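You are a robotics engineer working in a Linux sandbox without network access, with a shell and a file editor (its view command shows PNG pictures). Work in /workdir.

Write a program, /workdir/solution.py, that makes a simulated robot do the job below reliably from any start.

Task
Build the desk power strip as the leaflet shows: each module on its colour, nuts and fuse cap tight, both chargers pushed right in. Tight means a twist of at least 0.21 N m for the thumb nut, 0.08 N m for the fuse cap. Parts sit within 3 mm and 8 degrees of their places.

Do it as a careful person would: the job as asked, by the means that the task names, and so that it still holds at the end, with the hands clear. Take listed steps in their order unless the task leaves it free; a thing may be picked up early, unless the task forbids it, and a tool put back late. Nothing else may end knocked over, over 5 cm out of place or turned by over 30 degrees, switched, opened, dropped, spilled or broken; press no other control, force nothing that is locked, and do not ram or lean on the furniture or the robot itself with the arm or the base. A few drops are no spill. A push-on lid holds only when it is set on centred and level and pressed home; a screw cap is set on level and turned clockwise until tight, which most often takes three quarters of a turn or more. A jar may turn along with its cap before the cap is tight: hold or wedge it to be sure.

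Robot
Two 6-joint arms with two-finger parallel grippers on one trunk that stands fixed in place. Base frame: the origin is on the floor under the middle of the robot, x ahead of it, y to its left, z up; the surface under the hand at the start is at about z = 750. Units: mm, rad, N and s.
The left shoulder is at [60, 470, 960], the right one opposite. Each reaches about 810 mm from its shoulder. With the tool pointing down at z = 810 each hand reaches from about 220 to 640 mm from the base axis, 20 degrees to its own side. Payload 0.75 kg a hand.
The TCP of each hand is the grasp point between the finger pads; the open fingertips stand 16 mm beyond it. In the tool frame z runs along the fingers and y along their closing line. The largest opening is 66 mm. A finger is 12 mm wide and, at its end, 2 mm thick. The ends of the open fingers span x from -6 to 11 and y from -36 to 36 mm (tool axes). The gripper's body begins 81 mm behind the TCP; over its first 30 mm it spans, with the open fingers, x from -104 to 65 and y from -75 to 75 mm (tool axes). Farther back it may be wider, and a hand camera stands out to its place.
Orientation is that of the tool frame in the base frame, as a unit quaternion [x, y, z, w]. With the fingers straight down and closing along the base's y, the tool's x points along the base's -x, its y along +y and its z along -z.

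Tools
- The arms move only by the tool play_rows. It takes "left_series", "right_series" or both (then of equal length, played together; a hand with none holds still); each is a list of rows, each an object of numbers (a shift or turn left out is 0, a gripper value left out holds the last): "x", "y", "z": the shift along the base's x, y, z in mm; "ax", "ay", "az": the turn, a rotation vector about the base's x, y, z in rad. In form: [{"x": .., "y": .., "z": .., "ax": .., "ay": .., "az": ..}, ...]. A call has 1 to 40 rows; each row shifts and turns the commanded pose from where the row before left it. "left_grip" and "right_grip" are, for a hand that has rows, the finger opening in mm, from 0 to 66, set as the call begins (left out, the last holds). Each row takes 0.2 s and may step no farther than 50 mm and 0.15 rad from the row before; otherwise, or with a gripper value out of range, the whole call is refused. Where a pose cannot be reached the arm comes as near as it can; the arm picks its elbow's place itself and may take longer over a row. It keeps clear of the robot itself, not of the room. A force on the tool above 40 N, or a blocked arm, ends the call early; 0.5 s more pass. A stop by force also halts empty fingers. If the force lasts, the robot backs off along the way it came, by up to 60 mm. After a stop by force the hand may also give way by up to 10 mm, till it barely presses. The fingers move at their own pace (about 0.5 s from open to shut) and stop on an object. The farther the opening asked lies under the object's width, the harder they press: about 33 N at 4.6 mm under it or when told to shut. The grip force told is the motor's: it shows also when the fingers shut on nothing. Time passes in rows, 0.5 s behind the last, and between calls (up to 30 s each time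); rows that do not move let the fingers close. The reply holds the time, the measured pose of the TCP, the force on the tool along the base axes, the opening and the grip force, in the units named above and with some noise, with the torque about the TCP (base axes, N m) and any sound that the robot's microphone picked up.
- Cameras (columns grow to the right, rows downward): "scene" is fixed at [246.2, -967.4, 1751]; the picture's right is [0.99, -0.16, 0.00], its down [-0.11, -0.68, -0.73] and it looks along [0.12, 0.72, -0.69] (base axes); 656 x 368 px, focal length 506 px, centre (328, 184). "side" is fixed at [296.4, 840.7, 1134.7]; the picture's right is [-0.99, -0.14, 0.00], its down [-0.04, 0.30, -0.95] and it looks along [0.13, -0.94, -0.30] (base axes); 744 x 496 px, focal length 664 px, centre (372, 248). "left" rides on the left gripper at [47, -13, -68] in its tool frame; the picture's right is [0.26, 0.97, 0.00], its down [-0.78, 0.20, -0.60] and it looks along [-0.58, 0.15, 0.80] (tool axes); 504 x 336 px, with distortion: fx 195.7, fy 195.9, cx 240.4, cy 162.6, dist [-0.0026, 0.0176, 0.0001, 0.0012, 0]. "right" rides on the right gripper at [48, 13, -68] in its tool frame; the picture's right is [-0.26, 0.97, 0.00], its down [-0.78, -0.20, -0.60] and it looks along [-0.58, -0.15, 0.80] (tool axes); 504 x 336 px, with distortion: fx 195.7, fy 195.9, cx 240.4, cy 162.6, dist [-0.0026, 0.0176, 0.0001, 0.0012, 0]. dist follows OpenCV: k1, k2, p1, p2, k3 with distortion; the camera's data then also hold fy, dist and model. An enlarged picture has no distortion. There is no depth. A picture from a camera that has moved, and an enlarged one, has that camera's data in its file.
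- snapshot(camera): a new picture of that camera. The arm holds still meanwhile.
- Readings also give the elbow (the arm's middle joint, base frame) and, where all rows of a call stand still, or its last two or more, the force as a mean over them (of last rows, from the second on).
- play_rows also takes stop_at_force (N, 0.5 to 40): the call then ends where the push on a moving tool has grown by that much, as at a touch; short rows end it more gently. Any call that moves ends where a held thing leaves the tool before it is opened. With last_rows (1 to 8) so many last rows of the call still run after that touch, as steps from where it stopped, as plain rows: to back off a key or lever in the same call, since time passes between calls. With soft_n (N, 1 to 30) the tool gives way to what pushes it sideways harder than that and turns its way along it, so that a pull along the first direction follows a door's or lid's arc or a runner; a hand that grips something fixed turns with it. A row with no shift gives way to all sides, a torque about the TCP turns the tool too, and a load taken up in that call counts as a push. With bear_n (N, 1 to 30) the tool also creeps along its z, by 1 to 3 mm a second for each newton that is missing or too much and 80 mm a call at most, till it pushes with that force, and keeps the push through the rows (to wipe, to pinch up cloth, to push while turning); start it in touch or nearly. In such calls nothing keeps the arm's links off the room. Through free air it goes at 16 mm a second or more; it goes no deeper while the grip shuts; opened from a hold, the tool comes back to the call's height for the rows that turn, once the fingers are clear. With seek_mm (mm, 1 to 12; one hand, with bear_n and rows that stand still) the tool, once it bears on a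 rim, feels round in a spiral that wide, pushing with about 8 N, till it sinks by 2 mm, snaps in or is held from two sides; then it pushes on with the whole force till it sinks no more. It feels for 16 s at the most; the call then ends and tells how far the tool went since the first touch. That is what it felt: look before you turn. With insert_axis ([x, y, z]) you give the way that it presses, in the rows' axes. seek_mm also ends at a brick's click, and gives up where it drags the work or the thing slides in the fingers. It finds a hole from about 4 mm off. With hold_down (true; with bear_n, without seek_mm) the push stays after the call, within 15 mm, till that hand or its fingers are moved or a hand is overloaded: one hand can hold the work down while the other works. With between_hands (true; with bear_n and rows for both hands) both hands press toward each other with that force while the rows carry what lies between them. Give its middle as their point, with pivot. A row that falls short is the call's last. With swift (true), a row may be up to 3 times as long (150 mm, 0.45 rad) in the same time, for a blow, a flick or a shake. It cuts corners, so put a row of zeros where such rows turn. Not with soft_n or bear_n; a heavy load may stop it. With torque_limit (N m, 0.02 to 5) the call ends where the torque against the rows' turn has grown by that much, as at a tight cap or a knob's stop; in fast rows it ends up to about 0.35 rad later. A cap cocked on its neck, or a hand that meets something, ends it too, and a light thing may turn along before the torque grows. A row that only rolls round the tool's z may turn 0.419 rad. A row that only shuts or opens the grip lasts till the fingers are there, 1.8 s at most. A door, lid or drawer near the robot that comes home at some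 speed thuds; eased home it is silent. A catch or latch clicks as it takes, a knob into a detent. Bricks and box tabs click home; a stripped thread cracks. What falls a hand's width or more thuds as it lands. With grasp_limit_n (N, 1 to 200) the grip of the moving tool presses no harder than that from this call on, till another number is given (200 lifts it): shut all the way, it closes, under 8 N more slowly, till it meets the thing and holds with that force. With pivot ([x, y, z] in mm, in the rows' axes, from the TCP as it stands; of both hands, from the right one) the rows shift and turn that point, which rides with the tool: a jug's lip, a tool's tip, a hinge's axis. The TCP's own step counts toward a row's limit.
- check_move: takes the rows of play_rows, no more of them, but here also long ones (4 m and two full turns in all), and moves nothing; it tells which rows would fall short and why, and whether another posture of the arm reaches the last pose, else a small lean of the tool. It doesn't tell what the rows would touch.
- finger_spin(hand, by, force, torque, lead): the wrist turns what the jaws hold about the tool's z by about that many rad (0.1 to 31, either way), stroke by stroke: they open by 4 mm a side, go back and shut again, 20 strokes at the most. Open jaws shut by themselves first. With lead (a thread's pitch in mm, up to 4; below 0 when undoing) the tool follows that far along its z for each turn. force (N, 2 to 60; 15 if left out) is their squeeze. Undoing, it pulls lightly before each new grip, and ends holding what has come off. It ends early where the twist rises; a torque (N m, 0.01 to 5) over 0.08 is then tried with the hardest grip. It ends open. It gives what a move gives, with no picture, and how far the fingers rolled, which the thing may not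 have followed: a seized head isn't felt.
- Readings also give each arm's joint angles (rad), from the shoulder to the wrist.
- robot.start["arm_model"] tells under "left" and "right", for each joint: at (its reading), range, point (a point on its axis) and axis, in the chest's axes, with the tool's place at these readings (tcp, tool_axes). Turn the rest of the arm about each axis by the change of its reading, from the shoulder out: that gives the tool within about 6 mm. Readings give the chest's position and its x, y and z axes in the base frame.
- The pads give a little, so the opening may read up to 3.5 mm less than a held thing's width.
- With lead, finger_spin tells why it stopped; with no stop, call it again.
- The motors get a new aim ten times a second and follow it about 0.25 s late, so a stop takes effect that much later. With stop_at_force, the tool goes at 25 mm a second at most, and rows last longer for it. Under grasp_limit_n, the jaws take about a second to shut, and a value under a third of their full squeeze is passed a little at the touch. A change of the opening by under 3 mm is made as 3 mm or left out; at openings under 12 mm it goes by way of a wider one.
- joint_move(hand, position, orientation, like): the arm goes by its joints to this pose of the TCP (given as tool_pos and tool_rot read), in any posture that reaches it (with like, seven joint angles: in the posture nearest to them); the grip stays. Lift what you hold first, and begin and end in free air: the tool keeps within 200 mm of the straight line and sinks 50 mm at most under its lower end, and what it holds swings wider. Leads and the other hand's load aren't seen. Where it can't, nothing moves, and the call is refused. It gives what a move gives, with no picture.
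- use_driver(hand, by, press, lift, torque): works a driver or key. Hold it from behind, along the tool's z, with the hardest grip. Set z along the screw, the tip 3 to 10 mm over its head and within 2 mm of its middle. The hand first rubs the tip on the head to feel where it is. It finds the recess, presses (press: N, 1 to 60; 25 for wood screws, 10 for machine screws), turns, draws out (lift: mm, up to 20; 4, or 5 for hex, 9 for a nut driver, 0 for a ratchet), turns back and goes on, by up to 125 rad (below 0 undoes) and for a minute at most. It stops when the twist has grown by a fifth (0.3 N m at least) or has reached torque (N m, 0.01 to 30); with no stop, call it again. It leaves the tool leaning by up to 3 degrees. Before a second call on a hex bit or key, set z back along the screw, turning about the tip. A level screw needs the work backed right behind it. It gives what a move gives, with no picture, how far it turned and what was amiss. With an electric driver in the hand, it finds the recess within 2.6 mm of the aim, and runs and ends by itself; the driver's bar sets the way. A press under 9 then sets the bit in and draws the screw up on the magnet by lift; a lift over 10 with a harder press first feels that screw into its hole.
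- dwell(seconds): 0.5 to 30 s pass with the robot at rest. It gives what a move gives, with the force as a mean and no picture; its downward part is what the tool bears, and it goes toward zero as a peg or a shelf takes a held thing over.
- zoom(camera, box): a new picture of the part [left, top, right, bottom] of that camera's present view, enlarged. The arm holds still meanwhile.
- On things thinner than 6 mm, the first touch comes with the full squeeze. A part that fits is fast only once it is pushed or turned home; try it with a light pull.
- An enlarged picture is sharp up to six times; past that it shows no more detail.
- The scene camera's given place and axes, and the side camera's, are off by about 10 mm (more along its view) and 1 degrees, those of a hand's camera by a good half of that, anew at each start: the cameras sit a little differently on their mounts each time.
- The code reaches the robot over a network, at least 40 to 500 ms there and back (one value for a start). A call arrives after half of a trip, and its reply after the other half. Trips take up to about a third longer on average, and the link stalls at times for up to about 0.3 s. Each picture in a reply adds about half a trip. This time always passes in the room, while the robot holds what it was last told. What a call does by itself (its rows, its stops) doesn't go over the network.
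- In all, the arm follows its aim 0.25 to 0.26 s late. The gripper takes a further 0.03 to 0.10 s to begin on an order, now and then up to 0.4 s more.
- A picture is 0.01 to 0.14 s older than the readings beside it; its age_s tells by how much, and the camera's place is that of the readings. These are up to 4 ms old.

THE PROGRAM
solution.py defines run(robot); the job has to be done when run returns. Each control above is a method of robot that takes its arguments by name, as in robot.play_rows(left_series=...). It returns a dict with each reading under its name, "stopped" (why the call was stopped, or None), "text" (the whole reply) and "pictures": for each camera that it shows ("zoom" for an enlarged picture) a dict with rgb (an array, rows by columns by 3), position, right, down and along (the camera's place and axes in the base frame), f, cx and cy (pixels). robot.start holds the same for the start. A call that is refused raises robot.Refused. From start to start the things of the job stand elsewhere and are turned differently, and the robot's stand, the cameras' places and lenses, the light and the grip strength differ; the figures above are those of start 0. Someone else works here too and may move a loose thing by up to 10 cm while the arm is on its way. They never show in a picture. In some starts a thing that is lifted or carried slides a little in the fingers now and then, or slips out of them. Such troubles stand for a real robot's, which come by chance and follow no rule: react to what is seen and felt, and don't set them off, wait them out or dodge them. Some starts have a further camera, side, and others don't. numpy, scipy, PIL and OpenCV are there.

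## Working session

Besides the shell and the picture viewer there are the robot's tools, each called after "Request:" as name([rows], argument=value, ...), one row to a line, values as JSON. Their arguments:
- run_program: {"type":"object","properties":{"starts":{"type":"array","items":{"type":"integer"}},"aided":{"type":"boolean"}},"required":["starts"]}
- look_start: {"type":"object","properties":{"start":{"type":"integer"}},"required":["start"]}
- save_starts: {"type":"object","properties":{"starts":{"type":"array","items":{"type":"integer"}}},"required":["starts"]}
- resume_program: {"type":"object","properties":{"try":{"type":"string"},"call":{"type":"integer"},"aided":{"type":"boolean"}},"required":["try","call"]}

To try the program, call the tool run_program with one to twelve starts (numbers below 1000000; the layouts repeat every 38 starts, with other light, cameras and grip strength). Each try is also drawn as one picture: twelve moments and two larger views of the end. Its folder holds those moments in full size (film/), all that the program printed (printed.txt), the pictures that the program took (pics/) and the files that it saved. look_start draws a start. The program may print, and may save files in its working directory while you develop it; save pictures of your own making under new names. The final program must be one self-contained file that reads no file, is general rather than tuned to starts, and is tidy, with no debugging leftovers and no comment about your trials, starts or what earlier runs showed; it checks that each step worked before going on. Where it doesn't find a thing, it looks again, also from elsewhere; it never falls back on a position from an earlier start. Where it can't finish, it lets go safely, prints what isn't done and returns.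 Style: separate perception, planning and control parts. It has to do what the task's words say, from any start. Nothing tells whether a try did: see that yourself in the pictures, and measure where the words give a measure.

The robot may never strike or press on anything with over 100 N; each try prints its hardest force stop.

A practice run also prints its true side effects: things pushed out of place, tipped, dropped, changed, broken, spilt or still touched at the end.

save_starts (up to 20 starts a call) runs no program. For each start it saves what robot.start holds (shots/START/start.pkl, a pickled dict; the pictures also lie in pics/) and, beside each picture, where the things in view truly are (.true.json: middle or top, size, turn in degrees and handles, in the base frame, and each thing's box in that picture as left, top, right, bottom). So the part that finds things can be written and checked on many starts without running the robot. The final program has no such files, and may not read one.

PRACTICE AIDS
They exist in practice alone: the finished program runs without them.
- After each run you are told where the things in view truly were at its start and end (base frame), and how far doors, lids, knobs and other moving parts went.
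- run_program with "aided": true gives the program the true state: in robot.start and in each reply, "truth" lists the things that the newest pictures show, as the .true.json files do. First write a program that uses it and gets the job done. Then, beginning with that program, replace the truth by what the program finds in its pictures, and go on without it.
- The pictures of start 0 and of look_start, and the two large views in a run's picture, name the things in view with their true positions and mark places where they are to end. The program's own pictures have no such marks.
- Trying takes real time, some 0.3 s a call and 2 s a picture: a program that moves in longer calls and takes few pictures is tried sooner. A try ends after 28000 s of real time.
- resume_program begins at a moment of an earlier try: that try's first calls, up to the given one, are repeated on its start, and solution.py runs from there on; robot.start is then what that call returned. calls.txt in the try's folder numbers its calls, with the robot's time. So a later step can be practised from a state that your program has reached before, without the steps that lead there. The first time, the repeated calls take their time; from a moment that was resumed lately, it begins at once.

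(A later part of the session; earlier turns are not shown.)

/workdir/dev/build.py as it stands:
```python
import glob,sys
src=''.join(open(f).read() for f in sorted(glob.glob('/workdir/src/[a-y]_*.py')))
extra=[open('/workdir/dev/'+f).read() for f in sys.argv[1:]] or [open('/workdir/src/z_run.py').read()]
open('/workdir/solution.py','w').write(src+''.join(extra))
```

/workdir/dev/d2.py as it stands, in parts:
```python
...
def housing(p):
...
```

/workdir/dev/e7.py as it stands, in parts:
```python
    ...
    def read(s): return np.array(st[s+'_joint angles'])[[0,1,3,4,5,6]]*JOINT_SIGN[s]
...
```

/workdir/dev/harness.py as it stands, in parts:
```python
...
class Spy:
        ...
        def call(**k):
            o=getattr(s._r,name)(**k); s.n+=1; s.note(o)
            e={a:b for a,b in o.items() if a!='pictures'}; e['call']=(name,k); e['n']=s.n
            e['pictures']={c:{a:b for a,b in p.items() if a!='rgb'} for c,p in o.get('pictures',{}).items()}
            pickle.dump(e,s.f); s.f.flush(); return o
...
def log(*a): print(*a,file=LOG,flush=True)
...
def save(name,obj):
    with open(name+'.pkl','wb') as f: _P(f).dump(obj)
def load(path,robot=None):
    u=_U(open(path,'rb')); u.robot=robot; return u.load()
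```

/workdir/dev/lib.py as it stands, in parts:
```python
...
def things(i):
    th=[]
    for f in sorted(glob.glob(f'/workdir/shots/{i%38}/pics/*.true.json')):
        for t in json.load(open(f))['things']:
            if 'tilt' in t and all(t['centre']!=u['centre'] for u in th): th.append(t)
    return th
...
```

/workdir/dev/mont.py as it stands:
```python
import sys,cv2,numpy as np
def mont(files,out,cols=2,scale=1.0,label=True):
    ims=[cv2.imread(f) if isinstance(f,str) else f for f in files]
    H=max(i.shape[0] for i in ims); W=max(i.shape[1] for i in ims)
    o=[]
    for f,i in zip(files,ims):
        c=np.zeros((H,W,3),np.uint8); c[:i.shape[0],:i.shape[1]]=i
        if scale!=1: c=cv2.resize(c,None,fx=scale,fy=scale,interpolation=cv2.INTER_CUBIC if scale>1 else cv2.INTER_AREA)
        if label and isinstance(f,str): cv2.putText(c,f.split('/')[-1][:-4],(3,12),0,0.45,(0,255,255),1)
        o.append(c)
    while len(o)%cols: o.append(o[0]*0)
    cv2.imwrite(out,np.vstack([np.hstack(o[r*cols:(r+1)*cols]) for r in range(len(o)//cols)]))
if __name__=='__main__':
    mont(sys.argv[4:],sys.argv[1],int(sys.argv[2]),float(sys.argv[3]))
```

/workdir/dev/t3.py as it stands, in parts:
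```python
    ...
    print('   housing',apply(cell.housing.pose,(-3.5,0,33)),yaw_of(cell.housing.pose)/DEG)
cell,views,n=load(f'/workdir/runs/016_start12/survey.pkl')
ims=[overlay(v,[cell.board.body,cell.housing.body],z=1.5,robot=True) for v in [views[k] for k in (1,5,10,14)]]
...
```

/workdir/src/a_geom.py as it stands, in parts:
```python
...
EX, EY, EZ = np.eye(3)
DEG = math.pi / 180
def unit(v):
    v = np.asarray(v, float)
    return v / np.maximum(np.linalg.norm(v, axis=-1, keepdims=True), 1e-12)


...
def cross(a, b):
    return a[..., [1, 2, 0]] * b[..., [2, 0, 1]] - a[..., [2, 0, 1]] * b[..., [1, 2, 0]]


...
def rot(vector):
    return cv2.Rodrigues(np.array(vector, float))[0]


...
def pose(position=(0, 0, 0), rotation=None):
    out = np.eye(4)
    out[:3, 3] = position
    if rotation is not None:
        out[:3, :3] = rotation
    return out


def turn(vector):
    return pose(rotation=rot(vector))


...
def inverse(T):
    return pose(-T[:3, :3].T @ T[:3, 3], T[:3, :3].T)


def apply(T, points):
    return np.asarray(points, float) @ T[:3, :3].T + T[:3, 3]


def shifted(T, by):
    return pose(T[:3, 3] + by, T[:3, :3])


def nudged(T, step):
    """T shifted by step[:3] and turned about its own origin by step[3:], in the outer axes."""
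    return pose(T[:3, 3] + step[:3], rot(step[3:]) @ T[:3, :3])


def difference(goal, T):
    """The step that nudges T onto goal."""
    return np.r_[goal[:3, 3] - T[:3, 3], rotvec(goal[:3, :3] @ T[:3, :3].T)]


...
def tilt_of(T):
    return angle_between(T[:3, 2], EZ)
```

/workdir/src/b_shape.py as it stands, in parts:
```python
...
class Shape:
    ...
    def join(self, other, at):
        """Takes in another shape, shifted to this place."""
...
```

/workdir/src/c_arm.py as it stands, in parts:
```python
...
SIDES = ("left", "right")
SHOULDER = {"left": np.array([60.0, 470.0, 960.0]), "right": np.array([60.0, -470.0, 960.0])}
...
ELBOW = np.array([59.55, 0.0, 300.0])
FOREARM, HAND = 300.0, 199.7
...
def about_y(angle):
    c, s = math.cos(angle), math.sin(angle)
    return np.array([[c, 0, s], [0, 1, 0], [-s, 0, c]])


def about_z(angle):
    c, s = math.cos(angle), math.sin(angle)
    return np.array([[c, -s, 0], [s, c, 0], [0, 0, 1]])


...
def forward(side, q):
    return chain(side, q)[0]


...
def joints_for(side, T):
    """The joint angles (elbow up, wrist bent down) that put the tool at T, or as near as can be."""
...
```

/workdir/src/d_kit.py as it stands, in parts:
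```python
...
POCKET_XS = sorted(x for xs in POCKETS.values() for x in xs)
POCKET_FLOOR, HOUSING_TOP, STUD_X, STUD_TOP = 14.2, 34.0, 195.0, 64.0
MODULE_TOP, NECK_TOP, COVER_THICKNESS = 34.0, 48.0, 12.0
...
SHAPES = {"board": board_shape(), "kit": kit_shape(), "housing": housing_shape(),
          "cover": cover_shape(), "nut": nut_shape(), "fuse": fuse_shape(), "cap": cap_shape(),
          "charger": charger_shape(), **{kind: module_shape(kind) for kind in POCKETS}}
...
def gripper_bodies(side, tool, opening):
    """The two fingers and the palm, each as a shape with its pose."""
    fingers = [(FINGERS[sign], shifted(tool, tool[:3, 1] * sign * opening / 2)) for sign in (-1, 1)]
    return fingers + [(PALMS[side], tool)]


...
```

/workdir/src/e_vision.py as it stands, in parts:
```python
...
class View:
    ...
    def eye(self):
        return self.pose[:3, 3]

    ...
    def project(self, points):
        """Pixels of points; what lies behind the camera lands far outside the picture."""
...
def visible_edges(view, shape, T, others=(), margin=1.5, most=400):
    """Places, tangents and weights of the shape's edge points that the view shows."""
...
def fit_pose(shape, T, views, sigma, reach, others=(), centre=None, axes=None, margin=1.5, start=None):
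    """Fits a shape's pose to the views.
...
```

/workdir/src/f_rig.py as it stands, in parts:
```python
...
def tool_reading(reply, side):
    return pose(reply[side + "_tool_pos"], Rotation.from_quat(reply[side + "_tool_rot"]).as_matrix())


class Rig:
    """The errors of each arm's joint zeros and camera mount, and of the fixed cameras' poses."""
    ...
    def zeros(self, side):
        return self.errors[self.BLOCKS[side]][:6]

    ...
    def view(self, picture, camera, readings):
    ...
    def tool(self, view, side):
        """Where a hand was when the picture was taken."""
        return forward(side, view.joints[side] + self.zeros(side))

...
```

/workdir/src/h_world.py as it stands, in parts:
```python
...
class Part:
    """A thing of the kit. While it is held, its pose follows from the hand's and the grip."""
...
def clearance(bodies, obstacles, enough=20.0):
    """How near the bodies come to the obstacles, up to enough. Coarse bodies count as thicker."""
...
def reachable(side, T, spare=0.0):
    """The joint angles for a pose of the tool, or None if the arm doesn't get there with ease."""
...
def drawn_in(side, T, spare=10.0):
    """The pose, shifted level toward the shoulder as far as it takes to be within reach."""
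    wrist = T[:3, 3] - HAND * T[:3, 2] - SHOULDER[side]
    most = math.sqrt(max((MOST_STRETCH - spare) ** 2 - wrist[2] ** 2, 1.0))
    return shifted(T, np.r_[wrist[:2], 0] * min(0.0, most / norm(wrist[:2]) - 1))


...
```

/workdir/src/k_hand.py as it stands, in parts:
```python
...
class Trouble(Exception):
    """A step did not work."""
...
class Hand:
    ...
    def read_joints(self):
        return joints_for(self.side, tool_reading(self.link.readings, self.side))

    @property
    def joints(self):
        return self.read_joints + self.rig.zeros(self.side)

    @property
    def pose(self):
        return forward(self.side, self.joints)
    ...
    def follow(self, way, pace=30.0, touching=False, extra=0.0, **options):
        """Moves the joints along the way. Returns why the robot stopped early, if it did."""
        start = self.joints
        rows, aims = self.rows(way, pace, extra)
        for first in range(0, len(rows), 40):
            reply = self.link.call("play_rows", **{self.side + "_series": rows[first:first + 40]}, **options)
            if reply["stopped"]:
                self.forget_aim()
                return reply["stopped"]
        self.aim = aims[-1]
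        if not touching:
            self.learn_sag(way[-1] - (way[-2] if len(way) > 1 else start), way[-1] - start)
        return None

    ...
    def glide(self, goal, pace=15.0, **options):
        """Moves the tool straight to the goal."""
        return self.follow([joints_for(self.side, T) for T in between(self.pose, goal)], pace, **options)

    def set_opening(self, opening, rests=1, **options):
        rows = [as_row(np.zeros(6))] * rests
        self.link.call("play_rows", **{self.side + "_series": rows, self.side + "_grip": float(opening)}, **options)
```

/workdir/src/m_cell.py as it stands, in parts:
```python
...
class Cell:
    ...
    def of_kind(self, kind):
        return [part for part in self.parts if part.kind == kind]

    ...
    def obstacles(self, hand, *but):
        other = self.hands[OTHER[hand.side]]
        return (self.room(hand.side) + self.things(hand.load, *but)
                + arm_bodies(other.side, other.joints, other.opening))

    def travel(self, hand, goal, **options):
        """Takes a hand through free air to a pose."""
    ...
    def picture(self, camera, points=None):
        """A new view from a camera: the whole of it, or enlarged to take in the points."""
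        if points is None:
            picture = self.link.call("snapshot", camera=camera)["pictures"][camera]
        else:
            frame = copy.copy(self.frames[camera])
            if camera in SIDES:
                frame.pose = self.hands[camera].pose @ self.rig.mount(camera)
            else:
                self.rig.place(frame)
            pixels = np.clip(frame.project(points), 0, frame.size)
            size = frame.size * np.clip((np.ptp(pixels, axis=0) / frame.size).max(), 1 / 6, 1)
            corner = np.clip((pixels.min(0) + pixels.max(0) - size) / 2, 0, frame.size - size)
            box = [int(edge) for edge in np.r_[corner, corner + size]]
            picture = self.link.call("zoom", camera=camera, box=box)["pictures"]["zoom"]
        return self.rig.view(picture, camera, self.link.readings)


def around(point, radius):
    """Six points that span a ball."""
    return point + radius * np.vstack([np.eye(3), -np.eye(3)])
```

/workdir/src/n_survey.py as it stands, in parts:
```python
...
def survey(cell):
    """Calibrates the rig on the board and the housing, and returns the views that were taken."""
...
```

```bash
cd /workdir/dev; export OMP_NUM_THREADS=1; cat > t6.py <<'E'
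from lib import *
from scipy.optimize import least_squares
data=pickle.load(open('cal3.pkl','rb'))
def chain2(side,q,g):
    waist=about_z(q[0]); upper=waist@about_y(q[1]); fore=upper@about_y(q[2])@about_z(q[3]); hand=fore@about_y(q[4])@about_z(q[5])
    B=rot(np.r_[g[6:8],0])
    p=upper@(ELBOW*(1+g[3]/305))+(FOREARM+g[4])*fore[:,2]+(HAND+g[5])*hand[:,2]
    return pose(SHOULDER[side]+g[:3]+B@p,B@hand)
def run(s,name,sg,verbose=False):
    out,mounts,err,board,h=data[s]
    sg=np.array(sg,float)+1e-6
    def res(x,raw=False):
        B=nudged(board,np.r_[x[24:26],0,0,0,x[26]]); r=[]
        for side,q,cam,info,R in out:
            e=x[:12] if side=='left' else x[12:24]; g=(x[27:35] if side=='left' else x[35:43])*sg
            T=chain2(side,q+e[:6],g)@mounts[side]@nudged(np.eye(4),e[6:])
            d=difference(B@cam,T); r.append(d if raw else np.linalg.cholesky(info).T@d)
        if raw: return np.array(r)
        hh=apply(B,(-3.5,35,0))[:2]-h['centre'][:2]
        return np.r_[np.concatenate(r),x[:24]/Rig.SIGMA[:24],x[27:],hh/0.4*(sg[0]>1)]
    x=np.r_[err[:24],np.zeros(19)]
    o=least_squares(res,x,x_scale=np.r_[Rig.SIGMA[:24],5,5,.01,np.ones(16)],loss='soft_l1',f_scale=2)
    x=o.x; B=nudged(board,np.r_[x[24:26],0,0,0,x[26]])
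    n=len(out)*6
    print(s,name,'cost %.0f n %d med %.2f'%(o.cost,n,np.median(abs(o.fun[:n]))),'off',apply(B,(-3.5,35,0))[:2]-h['centre'][:2],x[27:35]*sg*np.r_[np.ones(6),1e3,1e3],x[35:43]*sg*np.r_[np.ones(6),1e3,1e3])
    if verbose:
        r=res(x,True); print(np.c_[r[:,:3],r[:,3:]*1e3,(o.fun[:n].reshape(-1,6)**2).sum(1)**.5,[np.sqrt(np.diag(np.linalg.inv(o[3]))) [:3] for o in out]])
for s in data:
    run(s,'plain',np.zeros(8),s==37)
    run(s,'shoulder',[8,8,8,0,0,0,0,0])
    run(s,'links',[0,0,0,4,4,4,0,0])
    run(s,'all',[8,8,8,4,4,4,.01,.01])
E
python3 t6.py
```

```text
12 plain cost 149 n 108 med 0.88 off [ 4.79 -1.62] [-0. -0. -0. -0.  0. -0.  0.  0.] [ 0. -0.  0. -0. -0.  0.  0.  0.]
12 shoulder cost 132 n 108 med 0.75 off [0.02 0.  ] [-6.81  0.85 -0.39 -0.   -0.    0.   -0.    0.  ] [-1.25 -1.26 -3.02  0.    0.   -0.    0.    0.  ]
12 links cost 140 n 108 med 0.77 off [ 4.95 -0.67] [-0.    0.   -0.   -1.24 -0.59 -2.13 -0.    0.  ] [-0.   -0.   -0.   -0.54  1.54 -0.84  0.    0.  ]
12 all cost 75 n 108 med 0.49 off [0.02 0.  ] [-5.6   0.55 -0.34 -0.48 -0.76 -2.01  2.66  5.29] [-3.46 -1.33 -1.66  1.03  0.51 -0.99  0.48 13.29]
16 plain cost 207 n 114 med 0.95 off [-9.66  1.02] [ 0.  0. -0. -0. -0. -0. -0.  0.] [-0.  0. -0. -0. -0. -0.  0.  0.]
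16 shoulder cost 206 n 114 med 0.85 off [-0.04  0.01] [ 8.53 -1.8   2.23  0.   -0.    0.   -0.    0.  ] [10.77 -2.59  1.06  0.    0.   -0.    0.    0.  ]
16 links cost 205 n 114 med 1.00 off [-9.63  1.75] [-0.   -0.   -0.    0.31 -0.78 -3.94 -0.    0.  ] [ 0.    0.   -0.    0.02  0.88 -1.36  0.    0.  ]
16 all cost 129 n 114 med 0.72 off [-0.05  0.01] [12.02 -2.51  3.43 -2.21 -1.15 -4.01  3.27 20.35] [ 9.96 -1.39  3.69 -0.97  0.77 -1.48  0.48 12.99]
5 plain cost 105 n 108 med 0.69 off [ 4.14 -2.8 ] [ 0. -0. -0. -0.  0. -0. -0.  0.] [-0. -0. -0. -0. -0. -0.  0.  0.]
5 shoulder cost 82 n 108 med 0.56 off [ 0.01 -0.03] [ 1.8   7.66  0.13 -0.    0.   -0.   -0.    0.  ] [-6.89  3.84 -0.45  0.   -0.   -0.    0.    0.  ]
5 links cost 94 n 108 med 0.58 off [ 3.45 -1.63] [ 0.   -0.    0.   -1.69 -1.12 -0.48 -0.    0.  ] [ 0.    0.   -0.   -0.21  0.13  3.03  0.    0.  ]
5 all cost 67 n 108 med 0.42 off [ 0.01 -0.03] [ 2.04  7.83  0.75 -0.38 -0.13 -0.22 -4.37  0.94] [-7.34  4.25 -0.2   0.28  0.02  3.06  1.15  3.42]
37 plain cost 329 n 108 med 1.06 off [3.22 2.79] [-0. -0. -0. -0.  0.  0. -0.  0.] [ 0.  0.  0. -0.  0.  0.  0.  0.]
[[ -1.78  -0.12   0.23   1.37  -4.79  -0.62   2.74   1.13   0.8    0.46]
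 [  2.46  13.    -8.13 -46.89   0.4   -3.17  12.81   0.87   1.3    0.74]
 [ -2.04  -0.45   0.32   0.95  -6.05  -1.01   3.9    1.04   0.6    0.47]
 [ -1.17  -0.95   0.64   3.72  -3.89  -0.05   4.01   0.44   0.45   0.26]
 [  2.19   0.37   0.41  -0.49   8.12   0.28   3.3    0.71   0.41   0.39]
 [ 14.49   2.1   10.06  -0.37  56.69  -4.3   18.48   0.82   0.95   0.92]
 [ -0.09   0.21  -0.04  -0.72   0.68  -0.69   1.12   0.38   0.47   0.25]
 [ -0.6   -0.05   0.26   1.11  -2.79  -0.08   1.93   0.65   0.46   0.47]
 [ 11.82   2.11   3.34 -12.9   63.9    2.2   16.73   0.8    0.32   0.6 ]
 [  0.82  -0.3    0.73   0.25   2.87   1.4    1.94   1.07   0.74   0.44]
 [ -0.64   2.32   0.74  -5.94  -0.87   0.15   2.6    0.87   1.23   0.58]
 [ -2.48  -0.08   0.09   4.91  -3.91   1.79   4.48   1.04   0.58   0.59]
 [ -0.66   0.71   0.31  -4.32  -1.14  -0.83   3.3    0.44   0.49   0.26]
 [  1.61   0.06   0.48  -0.9    6.87  -0.02   3.52   0.66   0.42   0.38]
 [ 18.95  -3.4   17.01   5.5   79.37  -0.58  27.78   0.72   0.78   1.09]
 [  0.21  -0.68  -0.06   2.2    2.65  -0.84   2.66   0.37   0.43   0.22]
 [ -0.44  -0.21  -0.28   0.56  -1.51   0.85   2.3    0.94   0.31   0.37]
 [ 12.12  -1.31   4.21  12.23  71.43   0.28  23.31   0.71   0.32   1.01]]
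37 shoulder cost 323 n 108 med 1.15 off [ 0.01 -0.01] [ 2.63  1.87  0.7  -0.    0.   -0.   -0.    0.  ] [-9.36  3.4   1.03  0.    0.   -0.    0.    0.  ]
37 links cost 317 n 108 med 0.98 off [3.81 2.15] [-0.   -0.   -0.    2.19  0.38  4.31 -0.    0.  ] [-0.    0.   -0.    1.76 -0.54 -0.42  0.    0.  ]
37 all cost 306 n 108 med 0.88 off [ 0.01 -0.01] [ 2.49  2.21  0.09  1.95 -0.46  4.12  2.12 10.2 ] [-9.03  2.71 -0.98  2.11 -0.66 -0.48  0.19  0.53]
```

```bash
cd /workdir/dev; export OMP_NUM_THREADS=1; cat > t7.py <<'E'
from lib import *
rows=[]
for s in range(38):
    th=things(s); h=[t for t in th if t['name']=='strip housing'][0]
    x,y=h['centre'][:2]
    def need(p):
        return min(math.hypot(p[0]-60,p[1]-sg*470) for sg in(1,-1))
    rows.append((x,s,y,h['yaw'],[int(need((x,y+d))) for d in (195,140,84,28,-28,-84,-140,-195)],int(math.hypot(x+95-60,y+187-470)),int(math.hypot(x+95-60,y-187+470))))
for r in sorted(rows): print(*r)
print([(t['name'],t['centre'],t['yaw'],t['tilt']) for t in things(12)])
E
python3 t7.py
```

```text
386.0 29 -19.0 -91.0 [438, 477, 519, 564, 534, 490, 450, 414] 518 496
392.0 5 -76.0 -90.0 [483, 524, 568, 536, 494, 454, 418, 387] 557 474
428.0 17 -42.0 -89.0 [485, 523, 564, 585, 543, 503, 467, 435] 565 521
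430.0 31 91.0 -90.0 [413, 440, 473, 510, 550, 592, 560, 520] 503 596
438.0 4 -10.0 -91.0 [473, 508, 547, 589, 574, 533, 495, 461] 556 546
438.0 30 49.0 -89.0 [440, 471, 506, 545, 586, 576, 535, 497] 527 577
440.0 3 -57.0 -90.0 [504, 542, 583, 582, 540, 502, 467, 438] 584 526
440.0 10 94.0 -90.0 [420, 447, 479, 515, 554, 596, 569, 529] 511 606
444.0 12 45.0 -91.0 [447, 478, 513, 552, 593, 577, 536, 499] 534 580
446.0 28 -116.0 -90.0 [549, 589, 583, 543, 505, 471, 441, 417] 624 509
448.0 21 -4.0 -90.0 [477, 511, 550, 591, 585, 544, 506, 473] 561 557
449.0 2 -75.0 -89.0 [523, 561, 603, 574, 534, 498, 465, 437] 602 526
482.0 18 -106.0 -90.0 [568, 606, 615, 575, 539, 506, 477, 454] 647 546
483.0 9 -97.0 -91.0 [563, 601, 622, 582, 545, 512, 482, 458] 642 550
485.0 6 84.0 -89.0 [465, 491, 521, 555, 593, 633, 593, 556] 556 636
486.0 33 -8.0 -90.0 [511, 543, 580, 619, 608, 569, 534, 502] 596 589
487.0 15 19.0 -89.0 [497, 528, 563, 601, 628, 588, 551, 518] 584 603
488.0 19 8.0 -90.0 [504, 535, 571, 609, 621, 581, 545, 513] 590 598
488.0 22 -5.0 -89.0 [511, 543, 579, 618, 611, 573, 537, 506] 597 592
489.0 34 -102.0 -88.0 [571, 608, 623, 583, 547, 514, 485, 462] 650 554
489.0 37 -8.0 -91.0 [513, 546, 582, 621, 610, 571, 536, 505] 599 591
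490.0 24 43.0 -90.0 [488, 516, 550, 586, 626, 607, 569, 534] 577 617
491.0 7 31.0 -91.0 [495, 524, 558, 595, 635, 599, 562, 528] 583 612
491.0 26 46.0 -89.0 [488, 516, 548, 585, 624, 610, 571, 537] 576 620
492.0 8 21.0 -90.0 [501, 531, 565, 603, 633, 593, 556, 523] 588 608
494.0 0 -28.0 -91.0 [529, 562, 599, 639, 599, 562, 528, 499] 613 587
495.0 20 41.0 -90.0 [493, 522, 555, 591, 630, 609, 571, 537] 582 621
527.0 32 -62.0 -90.0 [575, 609, 647, 638, 602, 568, 538, 513] 659 603
529.0 25 -45.0 -89.0 [567, 600, 636, 652, 614, 579, 548, 522] 652 612
533.0 27 -104.0 -91.0 [606, 641, 652, 615, 581, 550, 524, 502] 687 595
539.0 23 48.0 -90.0 [530, 555, 586, 620, 657, 646, 610, 577] 620 662
540.0 11 27.0 -91.0 [540, 567, 599, 634, 671, 633, 598, 567] 629 653
540.0 35 43.0 -90.0 [533, 559, 589, 624, 661, 643, 607, 575] 623 660
540.0 36 54.0 -90.0 [528, 553, 583, 617, 653, 651, 614, 581] 618 666
543.0 1 94.0 -89.0 [515, 537, 564, 595, 629, 667, 642, 607] 608 690
544.0 14 51.0 -89.0 [533, 558, 588, 622, 658, 652, 615, 583] 623 668
545.0 13 43.0 -90.0 [537, 563, 594, 628, 665, 647, 611, 579] 627 665
579.0 16 106.0 -89.0 [545, 565, 589, 618, 650, 685, 677, 643] 639 726
[('strip housing', [444.0, 45.0, 788.0], -91.0, 0), ('fuse module', [436.0, 319.0, 780.0], -45.0, 0), ('switch module', [256.0, -2.0, 774.0], -40.0, 0), ('socket module', [493.0, 408.0, 773.0], 141.0, 0), ('socket module', [248.0, 130.0, 773.0], 123.0, 0), ('charging module', [526.0, 305.0, 773.0], 43.0, 0), ('network module', [419.0, 448.0, 772.0], -20.0, 12), ('cover frame', [538.0, 39.0, 762.0], -91.0, 0), ('fuse', [412.0, -228.0, 772.0], -91.0, 0), ('thumb nut', [263.0, 203.0, 764.0], 120.0, 0), ('phone charger', [497.0, -230.0, 785.0], -91.0, 0), ('thumb nut', [384.0, -24.0, 764.0], -91.0, 0), ('phone charger', [495.0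, -305.0, 785.0], -91.0, 0), ('fuse cap', [409.0, -320.0, 769.0], 129.0, 90), ('green parts board', [408.0, 42.0, 761.0], -91.0, 0)]
```

```bash
cd /workdir/dev; cat > xt.py <<'E'


# ---- helpers for mechanics tests
import glob,json
KINDS={'cover frame':'cover','thumb nut':'nut','phone charger':'charger','fuse cap':'cap'}
def true_things(i):
    th=[]
    for f in sorted(glob.glob(f'/workdir/shots/{i%38}/pics/*.true.json')):
        for t in json.load(open(f))['things']:
            if 'tilt' in t and all(t['centre']!=u['centre'] for u in th): th.append(t)
    return th
def seed(cell,i):
    th=true_things(i); h=[t for t in th if t['name']=='strip housing'][0]
    off=apply(cell.housing.pose,(-3.5,0,0))[:2]-h['centre'][:2]
    for t in th:
        k=KINDS.get(t['name'],t['name'])
        if k in SHAPES and k not in('board','housing'):
            sh=SHAPES[k]; R=about_z(t['yaw']*DEG)
            if t['tilt']>45: R=R@about_y(90*DEG)
            c=np.r_[t['centre'][:2]+off,t['centre'][2]]
            cell.parts.append(Part(k,pose(c-R@sh.centre,R)))
    cell.explored=True
PAD=np.array([3.3,0,11.0])
def grasp_at(point,approach,closing,pad=PAD):
    z,y=unit(approach),unit(closing); R=np.c_[np.cross(y,z),y,z]
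    return pose(np.array(point,float)-R@pad,R)
def say(tag,hand,reply=None):
    r=hand.link.readings; s=hand.side
    log(tag,'n',hand.link.robot.n,'p',hand.pose[:3,3],'F',np.array(r[s+'_ft_force']),'T',np.array(r[s+'_wrist_torque']),'open',r[s+'_opening'],'gf',r[s+'_grip_force'],'stop',r.get('stopped'),'|',extra_text(r.get('text','')))
def extra_text(t):
    return ' / '.join(l for l in t.split('\n') if l and not l.startswith(('left_','right_','time_s','chest')))
NPIC=[0]
def shot(view,bodies,tag):
    im=(255*(view.rgb[...,::-1]/255.)**0.7).astype(np.uint8).copy()
    for k,(sh,T) in enumerate(bodies):
        for p in view.project(visible_edges(view,sh,T,[b for j,b in enumerate(bodies) if j!=k])[0]):
            if abs(p).max()<5000: cv2.circle(im,tuple(np.round(p*4).astype(int)),2,(255,0,255),-1,cv2.LINE_AA,2)
    NPIC[0]+=1; cv2.imwrite(f'o{NPIC[0]:03d}_{tag}.png',im)
def refit(cell,hand,part,sigma,reach,radius=45,tag='fit'):
    v=cell.picture(hand.side,around(part.middle,radius))
    f=fit_pose(part.shape,part.pose,[v],sigma,reach,cell.things(part))
    log(tag,part.kind,'moved',difference(f.pose,part.pose)*(1,1,1,57,57,57),'sup %.2f'%f.support,f.count)
    part.pose=f.pose; shot(v,[part.body],tag); return v
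def inhand(cell,hand,radius=40):
    part=hand.load; cell.things()
    v=cell.picture(hand.side,around(part.middle,radius)); tool=cell.rig.tool(v,hand.side)
    f=fit_pose(part.shape,tool@hand.grip,[v],(1.5,1,1.5,.03,.05,.03),3,centre=apply(inverse(hand.grip),PAD),axes=tool[:3,:3])
    g=inverse(tool)@f.pose
    log('inhand',part.kind,difference(g,hand.grip)*(1,1,1,57,57,57),'sup %.2f'%f.support,f.count,'sd',np.sqrt(np.diag(f.spread))*(1,1,1,57,57,57))
    hand.grip=g; shot(v,[(part.shape,f.pose)],'inhand')
def pick(cell,hand,part,G,width,sigma=(4,4,.7,.01,.01,.1),lift=50,spare=14):
    hand.set_opening(min(66,width+spare))
    cell.travel(hand,shifted(part.pose@G,45*EZ)); say('above',hand)
    refit(cell,hand,part,sigma,5,max(45,min(part.shape.radius+12,120)))
    hand.glide(shifted(part.pose@G,15*EZ))
    hand.glide(part.pose@G,8); say('at',hand); log('  err',difference(part.pose@G,hand.pose)*(1,1,1,57,57,57))
    hand.set_opening(0,3); say('shut',hand)
    hand.load=part; hand.grip=inverse(hand.pose)@part.pose
    hand.glide(shifted(hand.pose,lift*EZ)); say('lifted',hand)
    inhand(cell,hand,max(40,min(part.shape.radius+8,120)))
def best_grasp(cell,hand,part,goals,cands):
    out=[]
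    for G,w,cost in cands:
        for goal in goals:
            qs=[reachable(hand.side,T@G,4) for T in (part.pose,shifted(part.pose,50*EZ),goal,shifted(goal,45*EZ))]
            if all(q is not None for q in qs): out.append((cost+0.05*sum(abs(q[5]) for q in qs),len(out),G,w,goal))
    for c,_,G,w,goal in sorted(out):
        if all(clearance(gripper_bodies(hand.side,T@G,w+10),cell.obstacles(hand,part))>1.5 for T in (part.pose,goal)): return G,w,goal
    raise Trouble('no grasp')
def leaned(point,widths,leans=range(-40,41,5)):
    return [(grasp_at(point,rot(c*l*DEG)@-EZ,c),w,abs(l)/30) for c,w in widths for l in leans]
def let_go(cell,hand,opening,up=40):
    part=hand.load; cell.things(); hand.load=None
    hand.set_opening(opening,3); say('open',hand)
    hand.glide(drawn_in(hand.side,shifted(hand.pose,up*EZ),2))
def resume(robot,path):
    spy=Spy(robot); o=load(path,spy); cell=o[0]; spy.n=o[-1]; cell.link.robot=spy; return spy,cell
E
cat > x2.py <<'E'
def put_module(cell,hand,part,x,push):
    seat=cell.housing.pose@pose((x,0,POCKET_FLOOR))
    G,w,goal=best_grasp(cell,hand,part,[seat,seat@turn(EZ*math.pi)],leaned((0,0,28),[(EX,35),(-EX,35),(EY,38),(-EY,38)]))
    log('==',part.kind,hand.side,'w',w,'lean',tilt_of(G)/DEG)
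    pick(cell,hand,part,G,w)
    cell.travel(hand,shifted(goal,45*EZ)@inverse(hand.grip))
    inhand(cell,hand)
    v=cell.picture(hand.side,around(goal[:3,3]+20*EZ,70))
    f=fit_pose(cell.housing.shape,cell.housing.pose,[v],(1.5,1.5,1,.002,.002,.002),3,cell.things(cell.housing),centre=(x,0,30))
    log('housing',difference(f.pose,cell.housing.pose)*(1,1,1,57,57,57),f.support,f.count); shot(v,[(cell.housing.shape,f.pose),part.body],'housing')
    goal=f.pose@inverse(cell.housing.pose)@goal
    for h in (28,21,14,7,0):
        hand.glide(shifted(goal,h*EZ)@inverse(hand.grip),6,touching=h<20); say(f'h{h}',hand); log('   part',difference(hand.pose@hand.grip,goal)*(1,1,1,57,57,57))
    for k in range(push):
        hand.link.call('play_rows',**{hand.side+'_series':[{'z':-2.0}]*2+[{'z':0}]*2}); say('push',hand); log('   part',difference(hand.pose@hand.grip,goal)*(1,1,1,57,57,57))
    if push: hand.link.call('play_rows',**{hand.side+'_series':[{'z':2.0*push}]*2}); say('back',hand)
    inhand(cell,hand); log('   part',difference(hand.pose@hand.grip,goal)*(1,1,1,57,57,57))
    let_go(cell,hand,w+8)
    refit(cell,hand,part,(2,2,2,.02,.02,.02),3); log('   final',difference(part.pose,goal)*(1,1,1,57,57,57))
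def run(robot):
    spy,cell=resume(robot,'/workdir/runs/016_start12/survey.pkl'); seed(cell,12)
    L,R=cell.hands['left'],cell.hands['right']
    put_module(cell,L,cell.of_kind('fuse module')[0],-140,5)
    put_module(cell,L,cell.of_kind('switch module')[0],-84,0)
    save('s',(cell,spy.n))
E
cd ..; python3 dev/build.py harness.py xt.py x2.py; tail -2 runs/016_start12/calls.txt
```

```text
40 84.6 s zoom
41 85.3 s zoom
```

Request:
resume_program(try="016_start12", call=41)

```text
start 12: the program ran to its end; ended at 149 s after 46 calls; force stops 0; side effects: none; picture: runs/017_start12/film.png
truly, at the start (base frame, mm): strip housing middle [444.0, 45.0, 788.0], turned -91.0 degrees; fuse module middle [436.0, 319.0, 780.0], turned -45.0 degrees; switch module middle [256.0, -2.0, 774.0], turned -40.0 degrees; socket module middle [493.0, 408.0, 773.0], turned 141.0 degrees; socket module middle [248.0, 130.0, 773.0], turned 123.0 degrees; charging module middle [526.0, 305.0, 773.0], turned 43.0 degrees; network module middle [419.0, 448.0, 772.0], turned -20.0 degrees; cover frame middle [538.0, 39.0, 762.0], turned -91.0 degrees; fuse middle [412.0, -228.0, 772.0], turned -91.0 degrees; thumb nut middle [263.0, 203.0, 764.0], turned 120.0 degrees; phone charger middle [497.0, -230.0, 785.0], turned -91.0 degrees; thumb nut middle [384.0, -24.0, 764.0], turned -91.0 degrees; phone charger middle [495.0, -305.0, 785.0], turned -91.0 degrees; fuse cap middle [409.0, -320.0, 769.0], turned 129.0 degrees; green parts board middle [408.0, 42.0, 761.0], turned -91.0 degrees
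truly, at the end (base frame, mm): strip housing middle [444.0, 45.0, 788.0], turned -91.0 degrees; fuse module middle [447.0, 181.0, 794.0], turned -91.0 degrees; switch module middle [446.0, 125.0, 788.0], turned -92.0 degrees; socket module middle [494.0, 408.0, 773.0], turned 141.0 degrees; socket module middle [248.0, 130.0, 773.0], turned 123.0 degrees; charging module middle [526.0, 305.0, 773.0], turned 43.0 degrees; network module middle [419.0, 448.0, 772.0], turned -20.0 degrees; cover frame middle [539.0, 39.0, 762.0], turned -91.0 degrees; fuse middle [412.0, -228.0, 772.0], turned -91.0 degrees; thumb nut middle [263.0, 203.0, 764.0], turned 120.0 degrees; phone charger middle [497.0, -230.0, 785.0], turned -91.0 degrees; thumb nut middle [384.0, -24.0, 764.0], turned -91.0 degrees; phone charger middle [495.0, -305.0, 785.0], turned -91.0 degrees; fuse cap middle [412.0, -317.0, 769.0], turned 59.0 degrees; green parts board middle [409.0, 42.0, 761.0], turned -91.0 degrees; leaflet middle [744.0, 99.0, 883.0], turned -88.0 degrees
truly, parts that move: spray trigger turns from 0 (shut) to 19 (open) degrees: -0 at the start, -0 to -0 on the way, -0 at the end
```

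```bash
cd /workdir/runs/017_start12; cat dev.txt; python3 ../../dev/mont.py ../../dev/m.png 3 1 o00[1-6]*.png
```

```text
== fuse module left w 38 lean 180.0
above n 43 p [436.97 318.15 834.46] F [-7.8  3.7  2.8] T [0.08 0.34 0.07] open 52.0 gf 0.2 stop None | left joints allow a turn about the tool's z of: [2.618, -3.491]
fit fuse module moved [ 1.64 -0.57  0.47  0.14  0.12 -0.65] sup 0.86 309
at n 46 p [445.79 313.35 795.9 ] F [ 1.9 -0.1  3.7] T [0.11 0.35 0.09] open 52.0 gf 0.1 stop None | left joints allow a turn about the tool's z of: [2.618, -3.491]
  err [-0.64  0.8  -0.14  0.13  0.32  0.49]
shut n 47 p [445.78 313.55 795.19] F [0.6 1.2 5.3] T [ 0.19  0.18 -0.04] open 36.9 gf 33.0 stop None | left joints allow a turn about the tool's z of: [2.618, -3.491]
lifted n 48 p [445.4  313.41 843.57] F [ 0.8 -0.6 -8. ] T [-0.15 -0.3   0.01] open 36.9 gf 33.4 stop None | left joints allow a turn about the tool's z of: [2.618, -3.491]
inhand fuse module [ 0.64  0.19 -0.05 -0.02 -0.04 -0.06] sup 0.84 241 sd [0.13 0.12 0.16 0.16 0.2  0.23]
inhand fuse module [-0.06  0.06  0.19 -0.06  0.04  0.02] sup 0.84 241 sd [0.12 0.13 0.16 0.19 0.17 0.22]
housing [ 0.01 -0.33 -0.16 -0.19 -0.01  0.09] 0.9343520351497999 84
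h28 n 53 p [452.78 174.21 835.94] F [1.1 0.8 3.2] T [ 0.29  0.18 -0.05] open 36.9 gf 32.8 stop None | left joints allow a turn about the tool's z of: [1.92, -4.014]
   part [ 0.12 -0.43 27.77  0.11  0.03 -0.09]
h21 n 54 p [452.32 174.44 829.45] F [ 2.1 -1.7  3. ] T [ 0.29  0.21 -0.04] open 36.9 gf 32.8 stop None | left joints allow a turn about the tool's z of: [1.92, -4.014]
   part [-0.27 -0.26 21.28  0.04 -0.06 -0.22]
h14 n 55 p [453.05 176.1  822.21] F [-1.6  1.6  3.8] T [0.06 0.13 0.  ] open 36.9 gf 33.3 stop None | left joints allow a turn about the tool's z of: [1.92, -4.014]
   part [ 0.43  1.1  14.   -0.42 -0.07  0.14]
h7 n 56 p [453.25 175.6  815.77] F [-6.7  6.1  2.8] T [0.1  0.29 0.01] open 36.9 gf 32.4 stop None | left joints allow a turn about the tool's z of: [1.92, -4.014]
   part [ 0.58  0.76  7.58 -0.18  0.01  0.23]
h0 n 57 p [453.78 175.12 810.47] F [ 0.8 -0.1  5. ] T [0.4  0.25 0.01] open 36.9 gf 33.7 stop None | left joints allow a turn about the tool's z of: [1.92, -4.014]
   part [ 1.13  0.28  2.28 -0.17 -0.   -0.  ]
push n 58 p [454.2  175.24 809.3 ] F [-0.2  0.9 11.7] T [0.52 0.36 0.03] open 36.9 gf 32.4 stop None | left joints allow a turn about the tool's z of: [1.92, -4.014]
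   part [ 1.66  0.29  1.09 -0.33 -0.17  0.01]
push n 59 p [454.3  175.03 809.1 ] F [-4.   3.3 15.8] T [0.61 0.45 0.  ] open 36.9 gf 32.9 stop None | left joints allow a turn about the tool's z of: [1.92, -4.014]
   part [ 1.75  0.09  0.89 -0.33 -0.16  0.17]
push n 60 p [454.41 174.94 808.91] F [-6.3  5.  22.6] T [0.59 0.58 0.04] open 36.9 gf 33.6 stop None | left joints allow a turn about the tool's z of: [1.92, -4.014]
   part [ 1.91 -0.06  0.7  -0.41 -0.24  0.17]
push n 61 p [454.72 174.85 808.83] F [-9.5  7.2 28.2] T [0.52 0.62 0.04] open 36.9 gf 33.0 stop None | left joints allow a turn about the tool's z of: [1.92, -4.014]
   part [ 2.27 -0.2   0.61 -0.49 -0.32  0.17]
push n 62 p [454.83 174.76 808.34] F [-10.4   7.3  34.8] T [0.43 0.54 0.05] open 36.9 gf 33.2 stop None | left joints allow a turn about the tool's z of: [2.094, -4.014]
   part [ 2.43 -0.35  0.12 -0.58 -0.4   0.26]
back n 63 p [454.32 174.75 808.63] F [-4.2  3.4  4.4] T [-0.27 -0.46 -0.02] open 36.9 gf 32.9 stop None | left joints allow a turn about the tool's z of: [1.92, -4.014]
inhand fuse module [-1.4   0.57 -0.43 -0.39 -1.29 -1.53] sup 0.65 241 sd [0.13 0.14 0.2  0.23 0.2  0.28]
   part [ 2.39 -1.72  0.87 -1.8  -0.65  1.79]
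open n 65 p [454.01 174.74 808.71] F [-4.2  3.6  1.2] T [-0.15 -0.3  -0.02] open 46.0 gf 0.0 stop None | left joints allow a turn about the tool's z of: [1.92, -4.014]
fit fuse module moved [-1.47  1.35  0.31  2.42  0.41 -1.64] sup 0.86 260
   final [ 0.92 -0.36  1.18  0.61 -0.24  0.14]
== switch module left w 38 lean 180.0
above n 69 p [261.96  -6.31 842.66] F [ 1.1 -2.8  3.3] T [0.28 0.14 0.02] open 52.0 gf 0.0 stop None | left joints allow a turn about the tool's z of: [3.491, -2.443]
fit switch module moved [ 1.78  0.38  0.33  0.06  0.04 -0.69] sup 0.87 335
at n 72 p [264.75  -4.71 794.29] F [ 1.5 -1.5  4.7] T [ 0.36  0.01 -0.06] open 52.0 gf 0.1 stop None | left joints allow a turn about the tool's z of: [3.491, -2.618]
  err [ 0.69 -0.92  0.54 -0.27 -0.26 -0.19]
shut n 73 p [264.55  -4.71 793.99] F [ 0.1 -0.3  6.1] T [0.05 0.14 0.06] open 36.9 gf 32.8 stop None | left joints allow a turn about the tool's z of: [3.491, -2.618]
lifted n 74 p [263.8   -2.18 836.71] F [ 0.8 -0.6 -7.5] T [-0.33 -0.05  0.06] open 36.9 gf 33.6 stop None | left joints allow a turn about the tool's z of: [3.491, -2.618]
inhand switch module [ 0.39  0.37  0.09 -0.24 -0.04 -0.28] sup 0.84 270 sd [0.13 0.12 0.14 0.23 0.24 0.22]
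inhand switch module [ 0.01  0.06 -0.15 -0.14 -0.13 -0.02] sup 0.86 270 sd [0.12 0.13 0.14 0.2  0.25 0.22]
housing [ 0.77 -0.68 -0.64 -0.13 -0.01  0.04] 0.899479886022896 108
h28 n 79 p [453.57 119.95 837.71] F [0.8 1.  2.5] T [0.06 0.24 0.  ] open 36.9 gf 32.9 stop None | left joints allow a turn about the tool's z of: [2.094, -3.84]
   part [ 1.25 -0.72 30.24 -0.17  0.35 -0.13]
h21 n 80 p [452.08 119.85 829.12] F [ 1.2 -0.7  2.9] T [0.09 0.28 0.03] open 36.9 gf 33.6 stop None | left joints allow a turn about the tool's z of: [2.094, -3.84]
   part [ 0.08 -0.82 21.65 -0.17 -0.13 -0.09]
h14 n 81 p [452.38 121.25 821.96] F [-0.5  1.2  3.2] T [0.11 0.17 0.06] open 36.9 gf 33.1 stop None | left joints allow a turn about the tool's z of: [2.094, -3.84]
   part [ 0.44  0.86 14.51  0.23 -0.21 -0.08]
h7 n 82 p [452.51 121.26 814.54] F [ 1.4 -1.   3.7] T [0.25 0.23 0.  ] open 36.9 gf 32.9 stop None | left joints allow a turn about the tool's z of: [2.094, -3.84]
   part [ 0.52  0.92  7.1   0.32 -0.14 -0.06]
h0 n 83 p [452.44 121.36 808.54] F [ 4.  -2.9  6.9] T [0.19 0.17 0.02] open 36.9 gf 32.9 stop None | left joints allow a turn about the tool's z of: [2.094, -3.84]
   part [ 0.45  1.03  1.09  0.32 -0.14 -0.04]
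inhand switch module [-0.05  0.62  0.18 -0.93  0.09 -0.55] sup 0.76 270 sd [0.12 0.13 0.15 0.25 0.35 0.28]
   part [ 1.07  0.96  0.91  0.38 -1.08  0.5 ]
open n 85 p [452.56 120.87 808.47] F [ 1.9 -3.4  0.5] T [ 0.34  0.17 -0.06] open 45.8 gf 0.1 stop None | left joints allow a turn about the tool's z of: [2.094, -3.84]
fit switch module moved [-1.12 -0.72  0.33  0.18  0.45 -0.48] sup 0.83 285
   final [-0.06  0.24  1.24  0.56 -0.63  0.01]
```

View /workdir/dev/m.png

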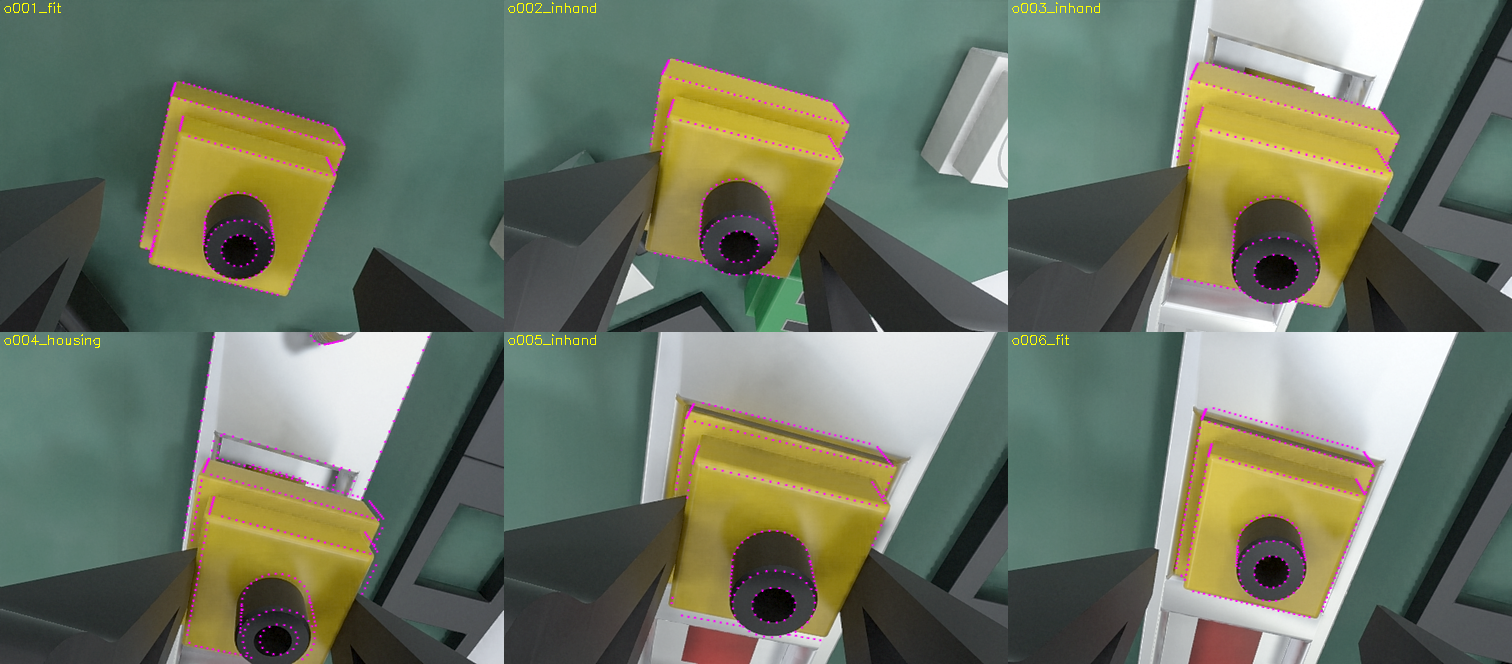

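```bash
cd /workdir; python3 - <<'E'
import re
s=open('src/m_cell.py').read()
s=s.replace('''        return self.rig.view(picture, camera, self.link.readings)
''','''        view = self.rig.view(picture, camera, self.link.readings)
        if camera in SIDES:
            self.hands[camera].read_joints = view.joints[camera]
        return view
''')
open('src/m_cell.py','w').write(s)
s=open('src/k_hand.py').read()
s=s.replace('''        return joints_for(self.side, tool_reading(self.link.readings, self.side))
''','''        return joints_for(self.side, tool_reading(self.link.readings, self.side))

    @read_joints.setter
    def read_joints(self, q):
        T = forward(self.side, q)
        self.link.readings[self.side + "_tool_pos"] = T[:3, 3]
        self.link.readings[self.side + "_tool_rot"] = Rotation.from_matrix(T[:3, :3]).as_quat()
''')
open('src/k_hand.py','w').write(s)
s=open('dev/xt.py').read()
s=s.replace("not l.startswith(('left_','right_','time_s','chest'))","not l.startswith(('left_','right_','time_s','chest','left joints','right joints'))")
s=s.replace("""    hand.link.robot.n""","""    hand.link.robot.n""")
x2=open('dev/x2.py').read()
s+=x2[:x2.index('def run')].replace("for h in (28,21,14,7,0):","for h in (28,21,10,0):")
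open('dev/xt.py','w').write(s)
E
sed -i 's/POCKET_FLOOR, HOUSING_TOP, STUD_X, STUD_TOP = 14.2/POCKET_FLOOR, HOUSING_TOP, STUD_X, STUD_TOP = 14.2/' src/d_kit.py
cat > dev/x3.py <<'E'
def run(robot):
    spy,cell=resume(robot,'/workdir/runs/017_start12/s.pkl')
    L,R=cell.hands['left'],cell.hands['right']
    for part,x in ((cell.of_kind('socket module')[0],-28),(cell.of_kind('socket module')[1],28),(cell.of_kind('charging module')[0],84),(cell.of_kind('network module')[0],140)):
        if x==140: part.pose=part.pose@turn(EZ*0)
        try: put_module(cell,L,part,x,0)
        except Trouble as e: log('TROUBLE',e); break
    save('s',(cell,spy.n))
E
python3 - <<'E'
s=open('/workdir/dev/xt.py').read()
s=s.replace("pick(cell,hand,part,G,w)\n","pick(cell,hand,part,G,w,sigma=(4,4,2,.15,.15,.1) if part.kind[0]=='n' else (4,4,.7,.01,.01,.1))\n")
s=s.replace("tilt_of(G)/DEG","180-tilt_of(G)/DEG")
open('/workdir/dev/xt.py','w').write(s)
E
python3 dev/build.py harness.py xt.py x3.py; tail -1 runs/017_start12/calls.txt
```

```text
87 148.5 s zoom
```

Request:
resume_program(try="017_start12", call=87)

```text
start 12: the program ran to its end; ended at 204 s after 38 calls; force stops 0; side effects: none; picture: runs/018_start12/film.png
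truly, at the start (base frame, mm): strip housing middle [444.0, 45.0, 788.0], turned -91.0 degrees; fuse module middle [436.0, 319.0, 780.0], turned -45.0 degrees; switch module middle [256.0, -2.0, 774.0], turned -40.0 degrees; socket module middle [493.0, 408.0, 773.0], turned 141.0 degrees; socket module middle [248.0, 130.0, 773.0], turned 123.0 degrees; charging module middle [526.0, 305.0, 773.0], turned 43.0 degrees; network module middle [419.0, 448.0, 772.0], turned -20.0 degrees; cover frame middle [538.0, 39.0, 762.0], turned -91.0 degrees; fuse middle [412.0, -228.0, 772.0], turned -91.0 degrees; thumb nut middle [263.0, 203.0, 764.0], turned 120.0 degrees; phone charger middle [497.0, -230.0, 785.0], turned -91.0 degrees; thumb nut middle [384.0, -24.0, 764.0], turned -91.0 degrees; phone charger middle [495.0, -305.0, 785.0], turned -91.0 degrees; fuse cap middle [409.0, -320.0, 769.0], turned 129.0 degrees; green parts board middle [408.0, 42.0, 761.0], turned -91.0 degrees
truly, at the end (base frame, mm): strip housing middle [444.0, 45.0, 788.0], turned -91.0 degrees; fuse module middle [448.0, 181.0, 794.0], turned -91.0 degrees; switch module middle [446.0, 125.0, 788.0], turned -92.0 degrees; socket module middle [444.0, 69.0, 787.0], turned 89.0 degrees; socket module middle [443.0, 13.0, 787.0], turned 89.0 degrees; charging module middle [526.0, 305.0, 773.0], turned 43.0 degrees; network module middle [419.0, 448.0, 772.0], turned -20.0 degrees; cover frame middle [539.0, 39.0, 762.0], turned -91.0 degrees; fuse middle [412.0, -228.0, 772.0], turned -91.0 degrees; thumb nut middle [263.0, 203.0, 764.0], turned 120.0 degrees; phone charger middle [497.0, -230.0, 785.0], turned -91.0 degrees; thumb nut middle [384.0, -24.0, 764.0], turned -91.0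 degrees; phone charger middle [495.0, -305.0, 785.0], turned -91.0 degrees; fuse cap middle [412.0, -317.0, 769.0], turned 59.0 degrees; green parts board middle [409.0, 42.0, 761.0], turned -91.0 degrees; leaflet middle [744.0, 99.0, 883.0], turned -88.0 degrees
```

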